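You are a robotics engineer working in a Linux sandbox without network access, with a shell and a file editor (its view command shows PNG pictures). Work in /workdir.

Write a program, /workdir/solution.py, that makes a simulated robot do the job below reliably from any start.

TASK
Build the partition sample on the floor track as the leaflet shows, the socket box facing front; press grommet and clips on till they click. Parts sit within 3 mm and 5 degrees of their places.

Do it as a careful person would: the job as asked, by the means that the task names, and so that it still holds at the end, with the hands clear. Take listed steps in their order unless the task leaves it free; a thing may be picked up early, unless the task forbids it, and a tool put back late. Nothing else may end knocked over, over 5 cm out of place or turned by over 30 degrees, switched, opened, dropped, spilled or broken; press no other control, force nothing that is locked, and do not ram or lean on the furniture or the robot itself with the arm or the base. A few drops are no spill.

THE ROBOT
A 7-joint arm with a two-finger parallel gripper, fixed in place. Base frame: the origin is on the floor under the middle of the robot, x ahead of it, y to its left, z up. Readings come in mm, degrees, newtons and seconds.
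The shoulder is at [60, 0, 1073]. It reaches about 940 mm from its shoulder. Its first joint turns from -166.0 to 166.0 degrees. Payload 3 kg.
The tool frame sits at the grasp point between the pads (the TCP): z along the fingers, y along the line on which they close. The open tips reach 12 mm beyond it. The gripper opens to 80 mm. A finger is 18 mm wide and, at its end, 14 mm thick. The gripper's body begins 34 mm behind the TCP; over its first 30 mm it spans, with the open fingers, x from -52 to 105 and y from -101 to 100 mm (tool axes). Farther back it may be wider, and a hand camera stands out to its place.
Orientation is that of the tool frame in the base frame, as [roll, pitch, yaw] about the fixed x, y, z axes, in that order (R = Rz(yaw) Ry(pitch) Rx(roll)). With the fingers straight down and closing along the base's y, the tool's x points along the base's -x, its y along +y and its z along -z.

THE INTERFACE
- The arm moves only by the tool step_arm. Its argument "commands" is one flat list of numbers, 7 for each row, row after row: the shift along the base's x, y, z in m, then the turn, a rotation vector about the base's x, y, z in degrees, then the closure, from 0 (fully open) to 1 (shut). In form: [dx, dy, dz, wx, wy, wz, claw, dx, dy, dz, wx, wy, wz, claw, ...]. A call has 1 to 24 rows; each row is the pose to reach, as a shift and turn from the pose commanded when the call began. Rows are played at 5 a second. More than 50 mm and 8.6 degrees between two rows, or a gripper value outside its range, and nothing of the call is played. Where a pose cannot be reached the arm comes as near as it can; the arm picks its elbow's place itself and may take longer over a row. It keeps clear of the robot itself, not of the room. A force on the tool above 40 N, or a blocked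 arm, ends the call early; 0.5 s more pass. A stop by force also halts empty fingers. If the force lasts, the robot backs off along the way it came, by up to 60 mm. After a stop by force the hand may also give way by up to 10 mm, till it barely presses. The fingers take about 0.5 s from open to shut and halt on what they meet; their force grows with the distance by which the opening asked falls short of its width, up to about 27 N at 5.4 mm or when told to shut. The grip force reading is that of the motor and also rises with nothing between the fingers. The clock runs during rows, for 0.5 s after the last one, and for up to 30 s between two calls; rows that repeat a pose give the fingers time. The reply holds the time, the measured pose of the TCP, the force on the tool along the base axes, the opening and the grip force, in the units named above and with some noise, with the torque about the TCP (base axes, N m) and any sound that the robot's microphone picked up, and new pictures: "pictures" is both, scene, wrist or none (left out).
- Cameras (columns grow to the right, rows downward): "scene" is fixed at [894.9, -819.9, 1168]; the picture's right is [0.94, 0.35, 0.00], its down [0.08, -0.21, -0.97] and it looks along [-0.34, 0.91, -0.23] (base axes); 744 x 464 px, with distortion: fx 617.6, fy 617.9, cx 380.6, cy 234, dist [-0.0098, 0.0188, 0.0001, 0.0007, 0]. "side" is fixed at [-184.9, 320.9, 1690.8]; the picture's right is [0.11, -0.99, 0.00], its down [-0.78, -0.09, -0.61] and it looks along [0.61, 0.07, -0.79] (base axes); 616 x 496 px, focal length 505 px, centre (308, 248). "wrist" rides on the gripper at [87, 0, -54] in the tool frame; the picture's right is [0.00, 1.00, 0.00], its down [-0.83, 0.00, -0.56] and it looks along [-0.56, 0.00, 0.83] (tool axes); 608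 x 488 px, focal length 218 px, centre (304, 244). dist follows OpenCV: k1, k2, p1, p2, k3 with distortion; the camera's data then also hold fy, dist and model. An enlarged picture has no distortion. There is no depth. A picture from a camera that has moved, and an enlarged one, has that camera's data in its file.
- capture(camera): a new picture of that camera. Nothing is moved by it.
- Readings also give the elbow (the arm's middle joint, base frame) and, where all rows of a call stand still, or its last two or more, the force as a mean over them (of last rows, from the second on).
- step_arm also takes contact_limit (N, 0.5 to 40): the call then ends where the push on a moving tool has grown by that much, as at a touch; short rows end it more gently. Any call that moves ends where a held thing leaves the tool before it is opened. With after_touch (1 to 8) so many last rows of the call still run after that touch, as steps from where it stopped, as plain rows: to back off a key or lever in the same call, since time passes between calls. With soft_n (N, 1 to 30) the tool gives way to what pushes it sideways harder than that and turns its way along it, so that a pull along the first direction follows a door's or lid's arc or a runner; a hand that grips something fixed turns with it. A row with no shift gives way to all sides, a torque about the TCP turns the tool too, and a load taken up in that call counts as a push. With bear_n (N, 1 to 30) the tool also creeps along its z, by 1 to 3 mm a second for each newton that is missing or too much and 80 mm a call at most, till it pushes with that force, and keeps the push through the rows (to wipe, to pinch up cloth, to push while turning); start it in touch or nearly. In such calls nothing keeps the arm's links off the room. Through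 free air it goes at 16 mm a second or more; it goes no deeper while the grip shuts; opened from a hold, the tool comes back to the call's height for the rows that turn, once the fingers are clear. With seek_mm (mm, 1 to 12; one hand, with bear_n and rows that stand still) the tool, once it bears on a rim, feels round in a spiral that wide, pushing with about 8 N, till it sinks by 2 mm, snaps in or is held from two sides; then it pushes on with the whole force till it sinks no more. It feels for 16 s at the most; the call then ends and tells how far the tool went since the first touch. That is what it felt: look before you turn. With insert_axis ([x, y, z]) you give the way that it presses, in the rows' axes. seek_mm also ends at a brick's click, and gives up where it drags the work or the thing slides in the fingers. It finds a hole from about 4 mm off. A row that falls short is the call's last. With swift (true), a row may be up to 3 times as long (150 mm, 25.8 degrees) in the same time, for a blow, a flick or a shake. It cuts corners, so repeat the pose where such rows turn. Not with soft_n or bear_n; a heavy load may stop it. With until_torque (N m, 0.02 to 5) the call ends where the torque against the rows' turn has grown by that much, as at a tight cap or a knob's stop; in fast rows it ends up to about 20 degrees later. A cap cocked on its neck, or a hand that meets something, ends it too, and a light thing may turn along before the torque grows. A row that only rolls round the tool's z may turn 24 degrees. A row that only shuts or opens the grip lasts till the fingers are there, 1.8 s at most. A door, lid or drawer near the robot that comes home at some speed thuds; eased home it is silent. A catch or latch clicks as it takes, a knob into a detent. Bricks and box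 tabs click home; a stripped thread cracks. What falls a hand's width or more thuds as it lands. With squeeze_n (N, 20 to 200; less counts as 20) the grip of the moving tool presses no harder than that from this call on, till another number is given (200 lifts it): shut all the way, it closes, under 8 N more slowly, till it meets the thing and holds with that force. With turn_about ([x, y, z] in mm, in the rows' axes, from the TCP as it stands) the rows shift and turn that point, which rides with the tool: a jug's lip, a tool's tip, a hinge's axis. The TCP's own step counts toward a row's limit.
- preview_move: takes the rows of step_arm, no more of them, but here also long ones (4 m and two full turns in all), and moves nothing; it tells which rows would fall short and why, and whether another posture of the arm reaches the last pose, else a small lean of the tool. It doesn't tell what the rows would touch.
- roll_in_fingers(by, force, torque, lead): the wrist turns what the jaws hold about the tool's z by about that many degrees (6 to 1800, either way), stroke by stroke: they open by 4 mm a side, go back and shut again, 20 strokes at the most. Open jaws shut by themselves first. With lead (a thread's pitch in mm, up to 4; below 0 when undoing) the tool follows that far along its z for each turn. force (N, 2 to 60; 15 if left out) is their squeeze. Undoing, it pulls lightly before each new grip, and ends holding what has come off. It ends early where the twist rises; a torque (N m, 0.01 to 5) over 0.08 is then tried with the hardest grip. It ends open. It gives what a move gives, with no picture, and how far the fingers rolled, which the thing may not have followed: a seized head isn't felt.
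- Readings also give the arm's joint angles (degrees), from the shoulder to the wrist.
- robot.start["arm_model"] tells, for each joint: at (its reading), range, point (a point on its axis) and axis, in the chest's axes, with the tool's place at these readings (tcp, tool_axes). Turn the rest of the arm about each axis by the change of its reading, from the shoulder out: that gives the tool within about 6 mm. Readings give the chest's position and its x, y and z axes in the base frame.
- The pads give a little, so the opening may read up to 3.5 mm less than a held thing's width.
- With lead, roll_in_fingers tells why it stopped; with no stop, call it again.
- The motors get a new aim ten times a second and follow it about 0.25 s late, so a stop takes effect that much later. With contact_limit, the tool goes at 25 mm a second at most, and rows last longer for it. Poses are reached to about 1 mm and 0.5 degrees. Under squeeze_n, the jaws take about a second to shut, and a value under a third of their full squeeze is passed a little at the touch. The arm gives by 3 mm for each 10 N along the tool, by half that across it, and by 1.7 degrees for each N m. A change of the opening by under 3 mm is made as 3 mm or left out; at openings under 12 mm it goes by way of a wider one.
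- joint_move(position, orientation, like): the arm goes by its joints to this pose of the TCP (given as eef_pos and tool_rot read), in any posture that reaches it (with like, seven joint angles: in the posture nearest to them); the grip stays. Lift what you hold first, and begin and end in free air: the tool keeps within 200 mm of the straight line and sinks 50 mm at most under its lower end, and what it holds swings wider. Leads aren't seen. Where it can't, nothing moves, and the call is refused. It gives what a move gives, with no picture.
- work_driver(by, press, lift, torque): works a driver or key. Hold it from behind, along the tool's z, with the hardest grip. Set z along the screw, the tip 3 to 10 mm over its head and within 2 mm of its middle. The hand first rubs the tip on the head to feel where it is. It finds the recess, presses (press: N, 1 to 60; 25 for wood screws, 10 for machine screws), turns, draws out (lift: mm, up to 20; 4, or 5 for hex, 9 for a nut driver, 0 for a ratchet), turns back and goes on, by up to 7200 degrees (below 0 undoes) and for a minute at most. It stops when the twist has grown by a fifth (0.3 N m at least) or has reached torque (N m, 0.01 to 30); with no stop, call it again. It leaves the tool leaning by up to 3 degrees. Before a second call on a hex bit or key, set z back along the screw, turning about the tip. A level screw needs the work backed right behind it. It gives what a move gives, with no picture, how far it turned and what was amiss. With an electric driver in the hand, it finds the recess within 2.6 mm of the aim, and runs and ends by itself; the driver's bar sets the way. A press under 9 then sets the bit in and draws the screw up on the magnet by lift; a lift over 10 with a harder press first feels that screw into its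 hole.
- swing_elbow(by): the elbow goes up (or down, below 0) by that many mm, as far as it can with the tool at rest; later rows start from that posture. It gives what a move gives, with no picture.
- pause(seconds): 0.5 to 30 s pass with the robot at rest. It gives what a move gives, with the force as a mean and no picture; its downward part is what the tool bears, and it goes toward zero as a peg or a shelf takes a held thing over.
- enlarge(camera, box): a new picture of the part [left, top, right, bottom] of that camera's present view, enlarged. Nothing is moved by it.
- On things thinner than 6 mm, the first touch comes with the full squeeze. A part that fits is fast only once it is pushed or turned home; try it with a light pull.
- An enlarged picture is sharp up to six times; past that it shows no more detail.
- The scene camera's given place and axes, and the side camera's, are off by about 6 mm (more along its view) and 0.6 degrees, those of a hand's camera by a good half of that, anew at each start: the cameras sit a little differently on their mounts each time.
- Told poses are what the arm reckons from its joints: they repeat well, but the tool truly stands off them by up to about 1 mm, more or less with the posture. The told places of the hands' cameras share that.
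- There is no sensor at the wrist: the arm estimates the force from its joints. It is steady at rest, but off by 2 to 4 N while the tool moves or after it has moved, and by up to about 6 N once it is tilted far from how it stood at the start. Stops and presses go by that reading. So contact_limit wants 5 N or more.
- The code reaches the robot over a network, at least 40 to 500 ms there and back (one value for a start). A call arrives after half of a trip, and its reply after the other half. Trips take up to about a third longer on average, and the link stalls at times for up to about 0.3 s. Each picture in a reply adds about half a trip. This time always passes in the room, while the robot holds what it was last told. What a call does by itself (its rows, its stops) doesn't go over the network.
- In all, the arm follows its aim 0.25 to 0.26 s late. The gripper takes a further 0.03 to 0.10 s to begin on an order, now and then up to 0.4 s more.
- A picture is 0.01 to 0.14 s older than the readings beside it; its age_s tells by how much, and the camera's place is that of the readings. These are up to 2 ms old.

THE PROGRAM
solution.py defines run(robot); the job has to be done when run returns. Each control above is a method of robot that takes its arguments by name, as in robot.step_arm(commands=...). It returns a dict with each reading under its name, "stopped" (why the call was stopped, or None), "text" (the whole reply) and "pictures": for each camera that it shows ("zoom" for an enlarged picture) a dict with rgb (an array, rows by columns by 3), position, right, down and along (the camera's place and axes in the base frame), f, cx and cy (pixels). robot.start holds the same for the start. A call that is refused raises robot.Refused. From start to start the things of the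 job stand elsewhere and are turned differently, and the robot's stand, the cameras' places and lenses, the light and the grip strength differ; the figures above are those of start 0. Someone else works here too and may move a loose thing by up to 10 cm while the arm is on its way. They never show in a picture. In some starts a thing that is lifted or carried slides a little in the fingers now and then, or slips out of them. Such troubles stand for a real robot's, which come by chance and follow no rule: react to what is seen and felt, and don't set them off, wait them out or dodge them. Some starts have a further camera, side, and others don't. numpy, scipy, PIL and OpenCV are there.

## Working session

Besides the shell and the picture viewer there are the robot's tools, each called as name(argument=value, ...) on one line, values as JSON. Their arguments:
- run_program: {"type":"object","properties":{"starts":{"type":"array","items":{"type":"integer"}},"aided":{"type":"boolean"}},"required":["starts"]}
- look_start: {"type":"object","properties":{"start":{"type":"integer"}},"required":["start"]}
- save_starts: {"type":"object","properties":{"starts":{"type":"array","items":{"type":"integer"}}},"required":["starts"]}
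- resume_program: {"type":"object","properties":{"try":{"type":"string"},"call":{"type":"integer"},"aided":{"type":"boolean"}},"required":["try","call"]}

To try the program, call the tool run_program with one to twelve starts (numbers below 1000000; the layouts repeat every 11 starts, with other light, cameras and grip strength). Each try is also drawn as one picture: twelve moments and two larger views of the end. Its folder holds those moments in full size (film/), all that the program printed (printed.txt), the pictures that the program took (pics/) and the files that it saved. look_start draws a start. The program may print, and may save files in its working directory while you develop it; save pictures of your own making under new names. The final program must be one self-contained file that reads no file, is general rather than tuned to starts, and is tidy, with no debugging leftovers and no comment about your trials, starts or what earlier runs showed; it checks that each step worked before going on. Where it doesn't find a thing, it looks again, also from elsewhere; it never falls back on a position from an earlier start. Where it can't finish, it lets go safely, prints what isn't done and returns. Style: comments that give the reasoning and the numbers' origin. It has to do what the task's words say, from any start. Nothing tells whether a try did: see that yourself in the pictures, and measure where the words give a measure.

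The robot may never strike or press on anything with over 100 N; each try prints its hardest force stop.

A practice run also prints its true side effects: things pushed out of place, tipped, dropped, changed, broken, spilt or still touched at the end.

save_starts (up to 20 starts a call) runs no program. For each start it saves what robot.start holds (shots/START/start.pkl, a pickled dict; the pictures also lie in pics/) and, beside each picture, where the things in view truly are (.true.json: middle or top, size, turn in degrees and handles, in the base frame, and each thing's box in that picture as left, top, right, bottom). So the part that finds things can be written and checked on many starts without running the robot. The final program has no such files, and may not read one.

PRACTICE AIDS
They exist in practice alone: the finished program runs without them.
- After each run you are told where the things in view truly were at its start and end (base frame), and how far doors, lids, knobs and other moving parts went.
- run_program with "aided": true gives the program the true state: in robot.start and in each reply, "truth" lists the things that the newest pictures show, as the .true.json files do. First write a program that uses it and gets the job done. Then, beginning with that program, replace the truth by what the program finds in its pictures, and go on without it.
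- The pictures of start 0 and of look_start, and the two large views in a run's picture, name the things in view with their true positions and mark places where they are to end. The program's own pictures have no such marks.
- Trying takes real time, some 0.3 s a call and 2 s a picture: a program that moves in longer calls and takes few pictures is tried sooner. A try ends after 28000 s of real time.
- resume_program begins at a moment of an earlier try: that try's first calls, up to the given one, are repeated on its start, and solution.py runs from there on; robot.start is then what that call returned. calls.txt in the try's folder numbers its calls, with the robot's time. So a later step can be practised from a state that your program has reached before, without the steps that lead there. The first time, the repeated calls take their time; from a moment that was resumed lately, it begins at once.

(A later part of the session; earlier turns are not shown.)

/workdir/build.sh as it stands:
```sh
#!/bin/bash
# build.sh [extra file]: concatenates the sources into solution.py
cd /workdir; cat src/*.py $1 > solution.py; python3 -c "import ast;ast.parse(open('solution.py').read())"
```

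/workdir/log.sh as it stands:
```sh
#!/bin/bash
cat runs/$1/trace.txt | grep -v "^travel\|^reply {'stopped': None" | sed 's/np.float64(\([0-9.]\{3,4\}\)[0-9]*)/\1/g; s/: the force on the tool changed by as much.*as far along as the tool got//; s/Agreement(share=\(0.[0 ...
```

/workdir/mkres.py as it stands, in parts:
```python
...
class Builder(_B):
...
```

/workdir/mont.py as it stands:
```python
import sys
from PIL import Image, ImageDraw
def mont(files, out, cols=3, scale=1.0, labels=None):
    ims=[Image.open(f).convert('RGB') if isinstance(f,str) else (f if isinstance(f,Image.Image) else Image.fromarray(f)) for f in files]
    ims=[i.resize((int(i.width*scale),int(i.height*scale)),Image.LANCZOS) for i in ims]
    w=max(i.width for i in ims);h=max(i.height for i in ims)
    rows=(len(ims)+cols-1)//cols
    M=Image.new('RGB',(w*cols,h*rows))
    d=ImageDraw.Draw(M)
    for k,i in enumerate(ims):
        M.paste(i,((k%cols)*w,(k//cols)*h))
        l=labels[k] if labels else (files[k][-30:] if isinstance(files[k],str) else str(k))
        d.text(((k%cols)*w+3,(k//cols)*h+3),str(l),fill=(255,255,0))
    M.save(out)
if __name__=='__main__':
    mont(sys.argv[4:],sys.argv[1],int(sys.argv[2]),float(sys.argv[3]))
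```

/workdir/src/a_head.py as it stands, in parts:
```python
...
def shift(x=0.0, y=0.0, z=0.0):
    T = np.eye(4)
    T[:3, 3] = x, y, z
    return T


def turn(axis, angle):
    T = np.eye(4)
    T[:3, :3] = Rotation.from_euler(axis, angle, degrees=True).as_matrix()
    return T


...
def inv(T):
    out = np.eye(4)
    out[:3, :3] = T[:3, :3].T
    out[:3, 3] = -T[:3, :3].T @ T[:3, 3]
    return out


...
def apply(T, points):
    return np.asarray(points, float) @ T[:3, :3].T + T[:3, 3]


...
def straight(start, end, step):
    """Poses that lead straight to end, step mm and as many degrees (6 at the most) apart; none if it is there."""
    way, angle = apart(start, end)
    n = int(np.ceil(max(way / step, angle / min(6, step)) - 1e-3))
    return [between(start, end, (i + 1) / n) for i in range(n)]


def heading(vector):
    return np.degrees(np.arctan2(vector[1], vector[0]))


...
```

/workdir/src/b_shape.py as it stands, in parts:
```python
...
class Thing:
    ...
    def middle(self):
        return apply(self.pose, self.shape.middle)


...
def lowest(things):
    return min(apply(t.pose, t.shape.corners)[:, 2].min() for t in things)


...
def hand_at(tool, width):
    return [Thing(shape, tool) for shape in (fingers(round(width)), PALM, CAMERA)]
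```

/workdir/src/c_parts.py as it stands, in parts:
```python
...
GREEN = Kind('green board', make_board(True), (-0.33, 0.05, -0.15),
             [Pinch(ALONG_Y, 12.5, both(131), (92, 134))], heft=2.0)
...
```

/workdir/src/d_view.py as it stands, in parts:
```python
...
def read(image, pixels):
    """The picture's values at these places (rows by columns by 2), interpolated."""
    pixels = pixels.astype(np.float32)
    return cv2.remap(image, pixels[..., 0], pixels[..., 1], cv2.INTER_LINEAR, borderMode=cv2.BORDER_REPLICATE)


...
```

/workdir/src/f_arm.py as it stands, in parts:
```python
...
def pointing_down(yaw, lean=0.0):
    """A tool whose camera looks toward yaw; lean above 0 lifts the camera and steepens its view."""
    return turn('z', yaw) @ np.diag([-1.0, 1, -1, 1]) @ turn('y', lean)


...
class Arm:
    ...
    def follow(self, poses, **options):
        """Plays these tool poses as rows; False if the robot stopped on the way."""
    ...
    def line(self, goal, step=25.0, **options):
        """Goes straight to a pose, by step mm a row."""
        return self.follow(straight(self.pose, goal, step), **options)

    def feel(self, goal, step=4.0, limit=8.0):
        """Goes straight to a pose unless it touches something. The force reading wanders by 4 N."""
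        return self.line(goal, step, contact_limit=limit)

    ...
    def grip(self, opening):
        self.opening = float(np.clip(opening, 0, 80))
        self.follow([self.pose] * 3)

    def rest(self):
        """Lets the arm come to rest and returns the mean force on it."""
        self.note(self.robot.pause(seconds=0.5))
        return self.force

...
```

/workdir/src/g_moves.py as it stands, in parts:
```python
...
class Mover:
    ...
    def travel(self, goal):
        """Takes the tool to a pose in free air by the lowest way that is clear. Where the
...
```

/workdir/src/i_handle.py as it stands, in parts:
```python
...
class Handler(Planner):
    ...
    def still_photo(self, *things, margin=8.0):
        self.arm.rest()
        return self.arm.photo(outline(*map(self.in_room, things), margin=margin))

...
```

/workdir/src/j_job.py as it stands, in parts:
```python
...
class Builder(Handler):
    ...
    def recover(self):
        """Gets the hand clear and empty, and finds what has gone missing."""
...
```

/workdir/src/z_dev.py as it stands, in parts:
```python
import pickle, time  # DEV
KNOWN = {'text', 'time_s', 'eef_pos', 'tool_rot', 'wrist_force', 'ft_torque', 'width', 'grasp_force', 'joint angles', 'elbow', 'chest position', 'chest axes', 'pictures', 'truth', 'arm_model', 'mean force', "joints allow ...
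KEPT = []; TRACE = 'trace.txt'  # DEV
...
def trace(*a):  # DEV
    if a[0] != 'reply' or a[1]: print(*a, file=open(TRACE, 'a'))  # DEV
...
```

resume_program(try="016_start0", call=423, aided=true)

```text
start 0: the program ran to its end; ended at 878 s after 108 calls; force stops 3, the hardest at 73 N; side effects: none; picture: runs/021_start0/film.png
truly, at the start (base frame, mm): steel stud middle [417.0, 690.0, 805.0], turned 171.0 degrees; steel stud middle [304.0, 725.0, 805.0], turned -120.0 degrees; steel stud middle [109.0, 526.0, 805.0], turned -143.0 degrees; wool slab middle [785.0, 283.0, 793.0], turned -178.0 degrees; blue socket box middle [700.0, 51.0, 782.0], turned 100.0 degrees; head track middle [248.0, 383.0, 757.0], turned -51.0 degrees; white conduit middle [598.0, 173.0, 793.0], turned -135.0 degrees; green plasterboard middle [186.0, 646.0, 815.0], turned -45.0 degrees; pink plasterboard middle [231.0, 691.0, 815.0], turned -45.0 degrees; black grommet middle [476.0, 179.0, 748.0], turned 158.0 degrees; orange clip middle [380.0, 161.0, 751.0], turned -118.0 degrees; orange clip middle [580.0, 382.0, 751.0], turned 36.0 degrees
truly, at the end (base frame, mm): steel stud middle [489.0, 332.0, 825.0], turned 135.0 degrees; steel stud middle [331.0, 489.0, 825.0], turned -45.0 degrees; steel stud middle [410.0, 410.0, 825.0], turned -45.0 degrees; wool slab middle [372.0, 449.0, 831.0], turned -45.0 degrees; blue socket box middle [450.0, 371.0, 820.0], turned -45.0 degrees; head track middle [410.0, 410.0, 882.0], turned -45.0 degrees; white conduit middle [633.0, 322.0, 750.0], turned -42.0 degrees; green plasterboard middle [200.0, 317.0, 746.0], turned -48.0 degrees; pink plasterboard middle [231.0, 691.0, 815.0], turned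 -45.0 degrees; black grommet middle [477.0, 179.0, 748.0], turned 158.0 degrees; orange clip middle [380.0, 161.0, 751.0], turned -118.0 degrees; orange clip middle [580.0, 382.0, 751.0], turned 36.0 degrees
```

```bash
cd /workdir && ./log.sh 021_start0 170 | grep -v "^hunt\|^base\|^inspect"
```

```text
reply {'out of reach, approached as far as the arm can': 'row 1'}
fallen green board [(0.84, 6, -1, array([201., 317., 747.])), (0.84, 6, -1, array([201., 317., 747.])), (0.84, 6, -1, array([201., 317., 747.])), (0.21, -6, 18, array([37
reply {'out of reach, approached as far as the arm can': 'row 1'}
examine green board 0.84 [ -82.27 -214.67 -11.61] up [-0. -1. -0.01] low -0.3 [5, 6]
found green board [200.74 317.17 746.97] -47.985689862761674 [-0. -1. -0.01]
bench idle [-0.6 -0.8 -0.3] [(array([ -82.7, -215.3, -12.6]), 90, -48.0)]
pressed [ 0. -0.9 3.7]
2 [-5.4 0. 8.9] [-5.8 0.1 8.9] 
4 [-11.8 -1.1 12.5] [-12.6 -0.6 12.1] 
8 [-15.6 -2.4 14.8] [-15.7 -1.7 14.9] 
16 [-20.1 -1.8 18.9] [-20.1 -1.2 19.3] [(array([ -82.7, -215.3, -12.6]), 90, -48.0)]
8 [-2.4 -3.2 21.4] [-2.4 -3.5 21.2] 
4 [23.6 -4.8 25.2] [23.6 -4.5 24.8] 
reply {'stopped': 'stopped in row 6: the force on the tool passed its limit at 42 N (the readings are from after the stop); the commanded pose is now the measured one', '
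reply {'stops so far': '1, the hardest at 42 N'}
0 [-0.6 1. 1.8] [-0.6 0. 1.5] [(array([ -82.7, -215.3, -12.6]), 90, -48.0)]
reply {'stops so far': '1, the hardest at 42 N'}
reply {'stops so far': '1, the hardest at 42 N'}
pressed [ 6.3 1.8 10.2]
reply {'stops so far': '1, the hardest at 42 N'}
reply {'stops so far': '1, the hardest at 42 N'}
2 [ 3.8 1.1 18.5] [ 3.9 1.2 18.2] 
reply {'stops so far': '1, the hardest at 42 N'}
reply {'stops so far': '1, the hardest at 42 N'}
4 [-2. 0.4 29. ] [-1.9 0.3 28.8] 
reply {'stopped': 'stopped in row 4: the force on the tool passed its limit at 73 N (the readings are from after the stop); the commanded pose is now the measured one', '
reply {'stops so far': '2, the hardest at 73 N'}
8 [-0.3 0. 0.3] [-0.7 -1.4 0.8] 
reply {'stops so far': '2, the hardest at 73 N'}
reply {'stops so far': '2, the hardest at 73 N'}
16 [-12.8 -1.3 11.4] [-12.8 -1.5 11. ] [(array([ -82.7, -215.3, -12.6]), 90, -48.0)]
reply {'stops so far': '2, the hardest at 73 N'}
reply {'stops so far': '2, the hardest at 73 N'}
8 [ 1.7 -3.8 20.9] [ 1.7 -3.9 20.8] 
reply {'stops so far': '2, the hardest at 73 N'}
reply {'stops so far': '2, the hardest at 73 N'}
4 [23.5 -4.7 29. ] [23.3 -5.1 29.3] 
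reply {'stopped': 'stopped in row 3: the force on the tool passed its limit at 48 N (the readings are from after the stop); the commanded pose is now the measured one', '
reply {'stops so far': '3, the hardest at 73 N'}
0 [-0.5 0.8 -0.7] [-0.7 0.6 -0.4] [(array([ -82.7, -215.3, -12.6]), 90, -48.0)]
reply {'stops so far': '3, the hardest at 73 N'}
reply {'stops so far': '3, the hardest at 73 N'}
reply {'stops so far': '3, the hardest at 73 N'}
reply {'stops so far': '3, the hardest at 73 N'}
reply {'stops so far': '3, the hardest at 73 N'}
reply {'stops so far': '3, the hardest at 73 N'}
board idle [ 0.4 -1.3 0.1] [(array([ -82.7, -215.3, -12.6]), 90, -48.0)]
reply {'stops so far': '3, the hardest at 73 N'}
reply {'stops so far': '3, the hardest at 73 N'}
pressed [-1.4 1. 1.4]
reply {'stops so far': '3, the hardest at 73 N'}
reply {'stops so far': '3, the hardest at 73 N'}
2 [-1.3 0.4 0.9] [-1.5 0.5 0.7] 
reply {'stops so far': '3, the hardest at 73 N'}
reply {'stops so far': '3, the hardest at 73 N'}
4 [-2.1 1. 0.3] [-1.8 1. 0.5] 
reply {'stops so far': '3, the hardest at 73 N'}
reply {'stops so far': '3, the hardest at 73 N'}
8 [-3.1 1. 0.6] [-3. 0.9 0.5] 
reply {'stops so far': '3, the hardest at 73 N'}
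reply {'stops so far': '3, the hardest at 73 N'}
16 [-2.2 0.2 -0.1] [-2.1 0.3 -0.1] [(array([ -82.7, -215.3, -12.6]), 90, -48.0)]
reply {'stops so far': '3, the hardest at 73 N'}
reply {'stops so far': '3, the hardest at 73 N'}
8 [0.4 0.2 0.7] [0.4 0.1 0.7] 
reply {'stops so far': '3, the hardest at 73 N'}
reply {'stops so far': '3, the hardest at 73 N'}
4 [-0.6 -1.7 1. ] [-0.8 -1.5 1. ] 
reply {'stops so far': '3, the hardest at 73 N'}
reply {'stops so far': '3, the hardest at 73 N'}
0 [-2.6 -0.9 1.1] [-1.5 -0.6 0.1] [(array([ -82.7, -215.3, -12.6]), 90, -48.0)]
reply {'stops so far': '3, the hardest at 73 N'}
reply {'stops so far': '3, the hardest at 73 N'}
pressed [-1.1 -0.4 1.2]
reply {'stops so far': '3, the hardest at 73 N'}
reply {'stops so far': '3, the hardest at 73 N'}
2 [-1.8 -0.1 0.6] [-1.7 -0.3 0.7] 
reply {'stops so far': '3, the hardest at 73 N'}
reply {'stops so far': '3, the hardest at 73 N'}
4 [-1. 0.9 -1. ] [-1. 0.9 -0.9] 
reply {'stops so far': '3, the hardest at 73 N'}
reply {'stops so far': '3, the hardest at 73 N'}
8 [-2.3 1.7 -0.5] [-2.6 1.5 -0.6] 
reply {'stops so far': '3, the hardest at 73 N'}
reply {'stops so far': '3, the hardest at 73 N'}
16 [-2.2 0.4 -0.7] [-2. 0.5 -0.8] [(array([ -82.7, -215.3, -12.6]), 90, -48.0)]
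reply {'stops so far': '3, the hardest at 73 N'}
reply {'stops so far': '3, the hardest at 73 N'}
8 [ 0.2 0.7 -0.4] [ 0.1 0.7 -0.5] 
reply {'stops so far': '3, the hardest at 73 N'}
reply {'stops so far': '3, the hardest at 73 N'}
4 [ 0.9 -0.2 -1.2] [ 0.8 -0.3 -1. ] 
reply {'stops so far': '3, the hardest at 73 N'}
reply {'stops so far': '3, the hardest at 73 N'}
0 [-0.3 0.4 0. ] [-0.5 0.7 0. ] [(array([ -82.7, -215.3, -12.6]), 90, -48.0)]
reply {'stops so far': '3, the hardest at 73 N'}
```

```bash
cd /workdir && sed -i "s/KNOWN = {'text'/KNOWN = {'stops so far', 'text'/" src/z_dev.py && cat > x_fric.py <<'EOF'
def run(robot):
    b=Builder(robot); arm=b.arm; b.recover(); board=b.parts[-1]
    H=b.home; arm.grip(0)
    def force(): return (inv(H)[:3,:3]@arm.rest()).round(1)
    def truth(): return [(apply(inv(H),t['centre']).round(1),t['tilt'],t['yaw']) for t in robot.capture(camera='wrist')['truth'] if 'green' in t['name']]
    at=shift(*apply(board.pose,(-5,0,67))+(0,0,6.25))@H@inv(shift(*H[:3,3]))
    T=at@shift(z=12)@pointing_down(90)
    b.travel(shift(z=25)@T); arm.line(shift(z=1)@T,4); f0=force(); trace('idle',f0,truth())
    P=arm.pose
    arm.follow([P]*4+straight(P,shift(*H[:3,1]*40)@P,4),bear_n=12); trace('dragged',force()-f0,truth(),arm.text[-200:])
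    arm.line(shift(z=25)@arm.pose,5)
    b.parts.remove(board); b.lost=[(GREEN,board.pose)]; b.recover(); board=b.parts[-1]
    # frame at the middle of the pivot edge, y toward the free edge, z up
    y=board.pose[:3,2]*np.sign(-board.pose[:3,2]@H[:3,1]); F=shift(*board.middle[:2],b.bench)@turn('z',heading(y)-90)@shift(y=-67)
    def tool(th,inward,lean,h=8):
        c=F@shift(y=-inward)@turn('x',th)@shift(0,134,h)
        R=F@inv(shift(*F[:3,3]))@pointing_down(90,-lean)
        return shift(*c[:3,3])@R@shift(9,0,-12) if 0 else shift(*c[:3,3])@R@shift(-9,0,-12)
    for s in (1,-1):
        t=tool(0,-6,s*20); trace(s,inv(F)[:3,:3]@t[:3,2],inv(F)[:3,:3]@t[:3,0],apply(inv(F)@t,[(9,0,12),(-9,0,12)]))
    lean=20 if (inv(F)[:3,:3]@tool(0,0,20)[:3,2])[1]<0 else -20
    arm.grip(80); b.travel(shift(z=40)@tool(0,-6,lean)); arm.feel(tool(0,-6,lean)); trace('ready',truth(),lowest(hand_at(arm.pose,80))-b.bench)
    arm.follow([tool(0,i,lean) for i in (-3,0,3,6)]+[tool(th,6+th,lean) for th in np.linspace(1,15,15)]); trace('lifted',force()-f0,truth())
    b.still_photo(board)
    arm.line(shift(z=40)@shift(*y*10)@arm.pose,5)
EOF
python3 mkres.py 2 x_fric.py
```

```text
try 016_start0 call 423
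```

resume_program(try="016_start0", call=423, aided=true)

```text
start 0: the program crashed; ended at 842 s after 55 calls; force stops 0; side effects: none; picture: runs/022_start0/film.png
truly, at the start (base frame, mm): steel stud middle [417.0, 690.0, 805.0], turned 171.0 degrees; steel stud middle [304.0, 725.0, 805.0], turned -120.0 degrees; steel stud middle [109.0, 526.0, 805.0], turned -143.0 degrees; wool slab middle [785.0, 283.0, 793.0], turned -178.0 degrees; blue socket box middle [700.0, 51.0, 782.0], turned 100.0 degrees; head track middle [248.0, 383.0, 757.0], turned -51.0 degrees; white conduit middle [598.0, 173.0, 793.0], turned -135.0 degrees; green plasterboard middle [186.0, 646.0, 815.0], turned -45.0 degrees; pink plasterboard middle [231.0, 691.0, 815.0], turned -45.0 degrees; black grommet middle [476.0, 179.0, 748.0], turned 158.0 degrees; orange clip middle [380.0, 161.0, 751.0], turned -118.0 degrees; orange clip middle [580.0, 382.0, 751.0], turned 36.0 degrees
truly, at the end (base frame, mm): steel stud middle [489.0, 332.0, 825.0], turned 135.0 degrees; steel stud middle [331.0, 489.0, 825.0], turned -45.0 degrees; steel stud middle [410.0, 410.0, 825.0], turned -45.0 degrees; wool slab middle [372.0, 449.0, 831.0], turned -45.0 degrees; blue socket box middle [450.0, 371.0, 820.0], turned -45.0 degrees; head track middle [410.0, 410.0, 882.0], turned -45.0 degrees; white conduit middle [633.0, 322.0, 750.0], turned -42.0 degrees; green plasterboard middle [200.0, 317.0, 746.0], turned -48.0 degrees; pink plasterboard middle [231.0, 691.0, 815.0], turned -45.0 degrees; black grommet middle [477.0, 179.0, 748.0], turned 158.0 degrees; orange clip middle [380.0, 161.0, 751.0], turned -118.0 degrees; orange clip middle [580.0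, 382.0, 751.0], turned 36.0 degrees
Traceback (most recent call last):
  File "solution.py", line 2489, in run
    arm.grip(80); b.travel(shift(z=40)@tool(0,-6,lean)); arm.feel(tool(0,-6,lean)); trace('ready',truth(),lowest(hand_at(arm.pose,80))-b.bench)
                  ~~~~~~~~^^^^^^^^^^^^^^^^^^^^^^^^^^^^^
  File "solution.py", line 1452, in travel
    raise Trouble('there is no way to a pose')
<run_path>.Trouble: there is no way to a pose
```

```bash
cd /workdir && ./log.sh 022_start0 250 | grep -v "^hunt\|^base\|^inspect\|^fallen"
```

```text
reply {'out of reach, approached as far as the arm can': 'row 1'}
reply {'out of reach, approached as far as the arm can': 'row 1'}
examine green board 0.80 [ -82.19 -214.68 -11.48] up [-0. -1. -0.01] low -0.2 [5, 6]
found green board [200.78 317.1 747.1 ] -47.99000203710195 [-0. -1. -0.01]
idle [ 0.3 -1.8 -0.1] [(array([ -82.7, -215.3, -12.6]), 90, -48.0)]
dragged [ 1. -12. 12.] [(array([ -82.7, -215.3, -12.6]), 90, -48.0)] oint angles: [83.4, 65.0, 11.2, 64.3, -12.9, 51.9, 51.2]
elbow: [81.1, 319.9, 1132.9]
chest position: [-0.3, -0.5, 1073.0]
chest axes: [[1.0, 0.0, 0.0002], [0.0, 1.0, 0.0005], [-0.0002, -0.0005, 1.0]]
reply {'out of reach, approached as far as the arm can': 'row 1'}
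reply {'out of reach, approached as far as the arm can': 'row 1'}
examine green board 0.88 [ -82.14 -214.72 -11.26] up [-0. -1. 0.] low 0.2 [11, 12]
found green board [200.78 317.04 747.32] -47.95598624182668 [-0. -1. 0.]
1 [ 0. 0.34 -0.94] [-0. -0.94 -0.34] [[-149.56 -650.34 8. ]
 [-149.56 -633.42 14.16]]
-1 [-0. -0.34 -0.94] [-0. -0.94 0.34] [[-149.56 -650.34 8. ]
 [-149.56 -633.42 1.84]]
```

```bash
cd /workdir && python3 - <<'EOF'
s=open('x_fric.py').read()
s=s.replace("@H@inv(shift(*H[:3,3]))","@turn('z',heading(H[:3,0]))").replace("R=F@inv(shift(*F[:3,3]))@pointing_down(90,-lean)","R=turn('z',heading(F[:3,0]))@pointing_down(-90,lean)")
s=s[:s.index("    for s in (1,-1)")]+"""    lean=-20; t=tool(0,-6,lean); trace(inv(F)[:3,:3]@t[:3,2],inv(F)[:3,:3]@t[:3,0],apply(inv(F)@t,[(9,0,12),(-9,0,12)]))\n"""+s[s.index("    arm.grip(80)"):]
s=s.replace("return shift(*c[:3,3])@R@shift(9,0,-12) if 0 else shift(*c[:3,3])@R@shift(-9,0,-12)","return shift(*c[:3,3])@R@shift(-9,0,-12)").replace(",arm.text[-200:]","")
open('x_fric.py','w').write(s)
EOF
python3 -c "
from dev import *
for l in (20,-20):
  t=pointing_down(-90,l); print(l,t[:3,2],t[:3,0],apply(t,[(9,0,12),(-9,0,12),(87,0,-54)]))"; python3 mkres.py 2 x_fric.py
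```

```text
20 [-0.    0.34 -0.94] [-0.    0.94  0.34] [[ -0.    12.56  -8.2 ]
 [  0.    -4.35 -14.35]
 [ -0.    63.28  80.5 ]]
-20 [ 0.   -0.34 -0.94] [-0.    0.94 -0.34] [[ -0.     4.35 -14.35]
 [  0.   -12.56  -8.2 ]
 [ -0.   100.22  20.99]]
try 016_start0 call 423
```

resume_program(try="016_start0", call=423, aided=true)

```text
start 0: the program crashed; ended at 836 s after 56 calls; force stops 1, the hardest at 70 N; side effects: none; picture: runs/023_start0/film.png
truly, at the start (base frame, mm): steel stud middle [417.0, 690.0, 805.0], turned 171.0 degrees; steel stud middle [304.0, 725.0, 805.0], turned -120.0 degrees; steel stud middle [109.0, 526.0, 805.0], turned -143.0 degrees; wool slab middle [785.0, 283.0, 793.0], turned -178.0 degrees; blue socket box middle [700.0, 51.0, 782.0], turned 100.0 degrees; head track middle [248.0, 383.0, 757.0], turned -51.0 degrees; white conduit middle [598.0, 173.0, 793.0], turned -135.0 degrees; green plasterboard middle [186.0, 646.0, 815.0], turned -45.0 degrees; pink plasterboard middle [231.0, 691.0, 815.0], turned -45.0 degrees; black grommet middle [476.0, 179.0, 748.0], turned 158.0 degrees; orange clip middle [380.0, 161.0, 751.0], turned -118.0 degrees; orange clip middle [580.0, 382.0, 751.0], turned 36.0 degrees
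truly, at the end (base frame, mm): steel stud middle [489.0, 332.0, 825.0], turned 135.0 degrees; steel stud middle [331.0, 489.0, 825.0], turned -45.0 degrees; steel stud middle [410.0, 410.0, 825.0], turned -45.0 degrees; wool slab middle [372.0, 449.0, 831.0], turned -45.0 degrees; blue socket box middle [450.0, 371.0, 820.0], turned -45.0 degrees; head track middle [410.0, 410.0, 882.0], turned -45.0 degrees; white conduit middle [633.0, 322.0, 750.0], turned -42.0 degrees; green plasterboard middle [204.0, 319.0, 746.0], turned -47.0 degrees; pink plasterboard middle [231.0, 691.0, 815.0], turned -45.0 degrees; black grommet middle [477.0, 179.0, 748.0], turned 158.0 degrees; orange clip middle [380.0, 161.0, 751.0], turned -118.0 degrees; orange clip middle [580.0, 382.0, 751.0], turned 36.0 degrees
Traceback (most recent call last):
  File "solution.py", line 2486, in run
    lean=-20; t=tool(0,-6,lean); trace(inv(F)[:3,:3]@t[:3,2],inv(F)[:3,:3]@t[:3,0],apply(inv(F)@t,[(9,0,12),(-9,0,12)]))
                                 ~~~~~^^^^^^^^^^^^^^^^^^^^^^^^^^^^^^^^^^^^^^^^^^^^^^^^^^^^^^^^^^^^^^^^^^^^^^^^^^^^^^^^^^
  File "solution.py", line 2428, in trace
    if a[0] != 'reply' or a[1]: print(*a, file=open(TRACE, 'a'))  # DEV
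       ^^^^^^^^^^^^^^^
ValueError: The truth value of an array with more than one element is ambiguous. Use a.any() or a.all()
```

```bash
cd /workdir && ./log.sh 023_start0 250 | grep -v "^hunt\|^base\|^inspect\|^fallen"
```

```text
reply {'out of reach, approached as far as the arm can': 'row 1'}
reply {'out of reach, approached as far as the arm can': 'row 1'}
examine green board 0.85 [ -82.11 -214.64 -11.51] up [-0. -1. -0.01] low -0.2 [5, 6]
found green board [200.87 317.07 747.07] -47.989688933344624 [-0. -1. -0.01]
reply {'out of reach, approached as far as the arm can': 'row 1'}
idle [ 0.1 -1. 0.2] [(array([ -82.7, -215.3, -12.6]), 90, -48.0)]
reply {'stopped': 'stopped in row 9: the force on the tool passed its limit at 70 N (the readings are from after the stop); the commanded pose is now the measured one', 'stopped in row 9': 'the force on the tool passed its limit at 70 N (the readings
dragged [-1.6 -0.1 -0.4] [(array([ -81.3, -211.1, -12.6]), 90, -47.0)]
reply {'out of reach, approached as far as the arm can': 'row 1'}
reply {'out of reach, approached as far as the arm can': 'row 1'}
reply {'out of reach, approached as far as the arm can': 'row 1'}
examine green board 0.89 [ -80.72 -210.57 -11.29] up [-0. -1. 0.] low 0.1 [11, 12]
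found green board [204.73 318.97 747.28] -46.92738058274391 [-0. -1. 0.]
```

```bash
cd /workdir && ./build.sh && wc -l solution.py src/*.py && ls && cat build.sh && cat mkres.py && cat x_fric.py
```

```text
  2448 solution.py
    84 src/a_head.py
   185 src/b_shape.py
   216 src/c_parts.py
   218 src/d_view.py
   238 src/e_find.py
   196 src/e_tumble.py
   189 src/f_arm.py
   155 src/g_moves.py
   205 src/g_survey.py
   233 src/h_grasp.py
   337 src/i_handle.py
   166 src/j_job.py
    26 src/z_dev.py
  4896 total
base0.py
build.sh
cal0.pkl
cal1.pkl
cal10.pkl
dev.py
drops.py
e1.py
fmt.py
good_014.py
good_017.py
good_020.py
hand_view.py
log.sh
m5.py
meas0.py
meas1.py
meas2.py
meas3.py
meas4.py
mkres.py
mont.py
old_handle.py
one.py
pics
runs
scen.py
shots
sim.py
solution.py
src
start0
sub.py
t1.py
t10.py
t11.py
t12.py
t13.py
t14.py
t15.py
t16.py
t17.py
t18.py
t19.py
t2.py
t20.py
t21.py
t22.py
t23.py
t24.py
t25.py
t26.py
t27.py
t28.py
t29.py
t3.py
t30.py
t31.py
t32.py
t33.py
t34.py
t35.py
t36.py
t4.py
t5.py
t6.py
t7.py
t8.py
t9.py
t_ik.py
v
why.py
why2.py
x_drop.py
x_fric.py
x_job.py
x_res.py
x_survey.py
#!/bin/bash
# build.sh [extra file]: concatenates the sources into solution.py
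cd /workdir; cat src/*.py $1 > solution.py; python3 -c "import ast;ast.parse(open('solution.py').read())"
"""mkres.py case [body.py] | mkres.py run:index [body.py] -> builds a solution that resumes from a saved state"""
from drops import *
import base64,os
arg=sys.argv[1]; body=open(sys.argv[2]).read() if len(sys.argv)>2 else ''
if ':' in arg:
    run,i=arg.split(':'); f=open(f'runs/{run}/states.pkl','rb')
    for _ in range(int(i)+1): S=pickle.load(f)
    n=int(run.split('start')[1]); call=[l.split()[0] for l in open(f'runs/{run}/calls.txt') if float(l.split()[1])<=S['time']+.06][-1]
else:
    D=list(load_drops()); d=D[int(arg)]; n=d['n']; run=f'016_start{n}'; k=[x for x in range(len(D)) if D[x]['n']==n].index(int(arg))
    call=[l.split()[0] for l in open(f'runs/{run}/calls.txt') if 'capture' in l][k]
    row=lambda t:(getattr(getattr(t,'kind',None),'name','prop'),t.pose); T=d['things']; P=[t for t in T if hasattr(t,'kind') and t.kind.pinches]
    feet=np.vstack([apply(inv(d['home'])@t.pose,t.shape.corners)[:,:2] for t in T]+[[(-415,-220),(400,200)]])
    S=dict(six=d['views'][0].mount.six,tint=d['views'][0].mount.tint,home=d['home'],bench=d['bench'],trodden=(feet.min(0),feet.max(0)),clicked={'grommet'},
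      slots=[t.pose@s for t in T if t.shape is RACK.shape for s in SLOTS],fixtures=[row(t) for t in T if t not in P],parts=[row(t) for t in P],
      built={pl.name:row(p) for p in P for pl in PLACES if pl.kind is p.kind and max(apart(p.pose,d['home']@pl.pose))<5},
      lost=[(d['kind'].name,shift(*d['spot'][:2,3]-d['home'][:2,3],150)@d['home'])]); S['only']=d['name']
st=pickle.load(open(f'shots/{n}/start.pkl','rb')); w=st['pictures']['wrist']
S['start']={k:st[k] for k in ('arm_model','chest position','chest axes','eef_pos','tool_rot','joint angles','width','grasp_force','wrist_force','ft_torque','stopped','text')}; S['lens']={k:v for k,v in w.items() if k!='rgb'}; S['size']=w['rgb'].shape
open('x_res.py','w').write('''

import base64
S=pickle.loads(base64.b64decode(%r))
KK={k.name:k for k in (BASE,LEAFLET,HOLDER,RACK,STUD,WOOL,BOX,HEAD,GROMMET,CONDUIT,GREEN,PINK,CLIP)}
class Wrap:
    def __init__(s,r): s.r=r; s.start=dict(S['start'],pictures={'wrist':dict(S['lens'],rgb=np.zeros(S['size'],np.uint8))})
    def __getattr__(s,k): return getattr(s.r,k)
_B=Builder
class Builder(_B):
    def __init__(b,robot):
        _B.__init__(b,Wrap(robot)); a=b.arm; a.rest(); a.opening=a.width; a.mount.six,a.mount.tint=S['six'],S['tint']
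        mk=lambda k,p: Thing(PROP,p) if k=='prop' else Part(KK[k],p)
        b.fixtures=[mk(*r) for r in S['fixtures']]; b.parts=[mk(*r) for r in S['parts']]; b.base=b.fixtures[0]
        b.home,b.bench,b.trodden,b.slots,b.clicked,b.tallest=S['home'],S['bench'],S['trodden'],S['slots'],S['clicked'],142
        b.built={n:min(b.parts,key=lambda q:np.abs(q.pose-p).sum()) for n,(k,p) in S['built'].items()}; b.lost=[(KK[k],p) for k,p in S['lost']]
    def survey(b): return []
    def feel_height(b,v): pass
if 'only' in S: PLACES[:]=[PLACE[S['only']]]
'''%base64.b64encode(pickle.dumps(S,2))+body)
os.system('./build.sh x_res.py'); print('try',run,'call',call)
def run(robot):
    b=Builder(robot); arm=b.arm; b.recover(); board=b.parts[-1]
    H=b.home; arm.grip(0)
    def force(): return (inv(H)[:3,:3]@arm.rest()).round(1)
    def truth(): return [(apply(inv(H),t['centre']).round(1),t['tilt'],t['yaw']) for t in robot.capture(camera='wrist')['truth'] if 'green' in t['name']]
    at=shift(*apply(board.pose,(-5,0,67))+(0,0,6.25))@turn('z',heading(H[:3,0]))
    T=at@shift(z=12)@pointing_down(90)
    b.travel(shift(z=25)@T); arm.line(shift(z=1)@T,4); f0=force(); trace('idle',f0,truth())
    P=arm.pose
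    arm.follow([P]*4+straight(P,shift(*H[:3,1]*40)@P,4),bear_n=12); trace('dragged',force()-f0,truth())
    arm.line(shift(z=25)@arm.pose,5)
    b.parts.remove(board); b.lost=[(GREEN,board.pose)]; b.recover(); board=b.parts[-1]
    # frame at the middle of the pivot edge, y toward the free edge, z up
    y=board.pose[:3,2]*np.sign(-board.pose[:3,2]@H[:3,1]); F=shift(*board.middle[:2],b.bench)@turn('z',heading(y)-90)@shift(y=-67)
    def tool(th,inward,lean,h=8):
        c=F@shift(y=-inward)@turn('x',th)@shift(0,134,h)
        R=turn('z',heading(F[:3,0]))@pointing_down(-90,lean)
        return shift(*c[:3,3])@R@shift(-9,0,-12)
    lean=-20; t=tool(0,-6,lean); trace(inv(F)[:3,:3]@t[:3,2],inv(F)[:3,:3]@t[:3,0],apply(inv(F)@t,[(9,0,12),(-9,0,12)]))
    arm.grip(80); b.travel(shift(z=40)@tool(0,-6,lean)); arm.feel(tool(0,-6,lean)); trace('ready',truth(),lowest(hand_at(arm.pose,80))-b.bench)
    arm.follow([tool(0,i,lean) for i in (-3,0,3,6)]+[tool(th,6+th,lean) for th in np.linspace(1,15,15)]); trace('lifted',force()-f0,truth())
    b.still_photo(board)
    arm.line(shift(z=40)@shift(*y*10)@arm.pose,5)
```

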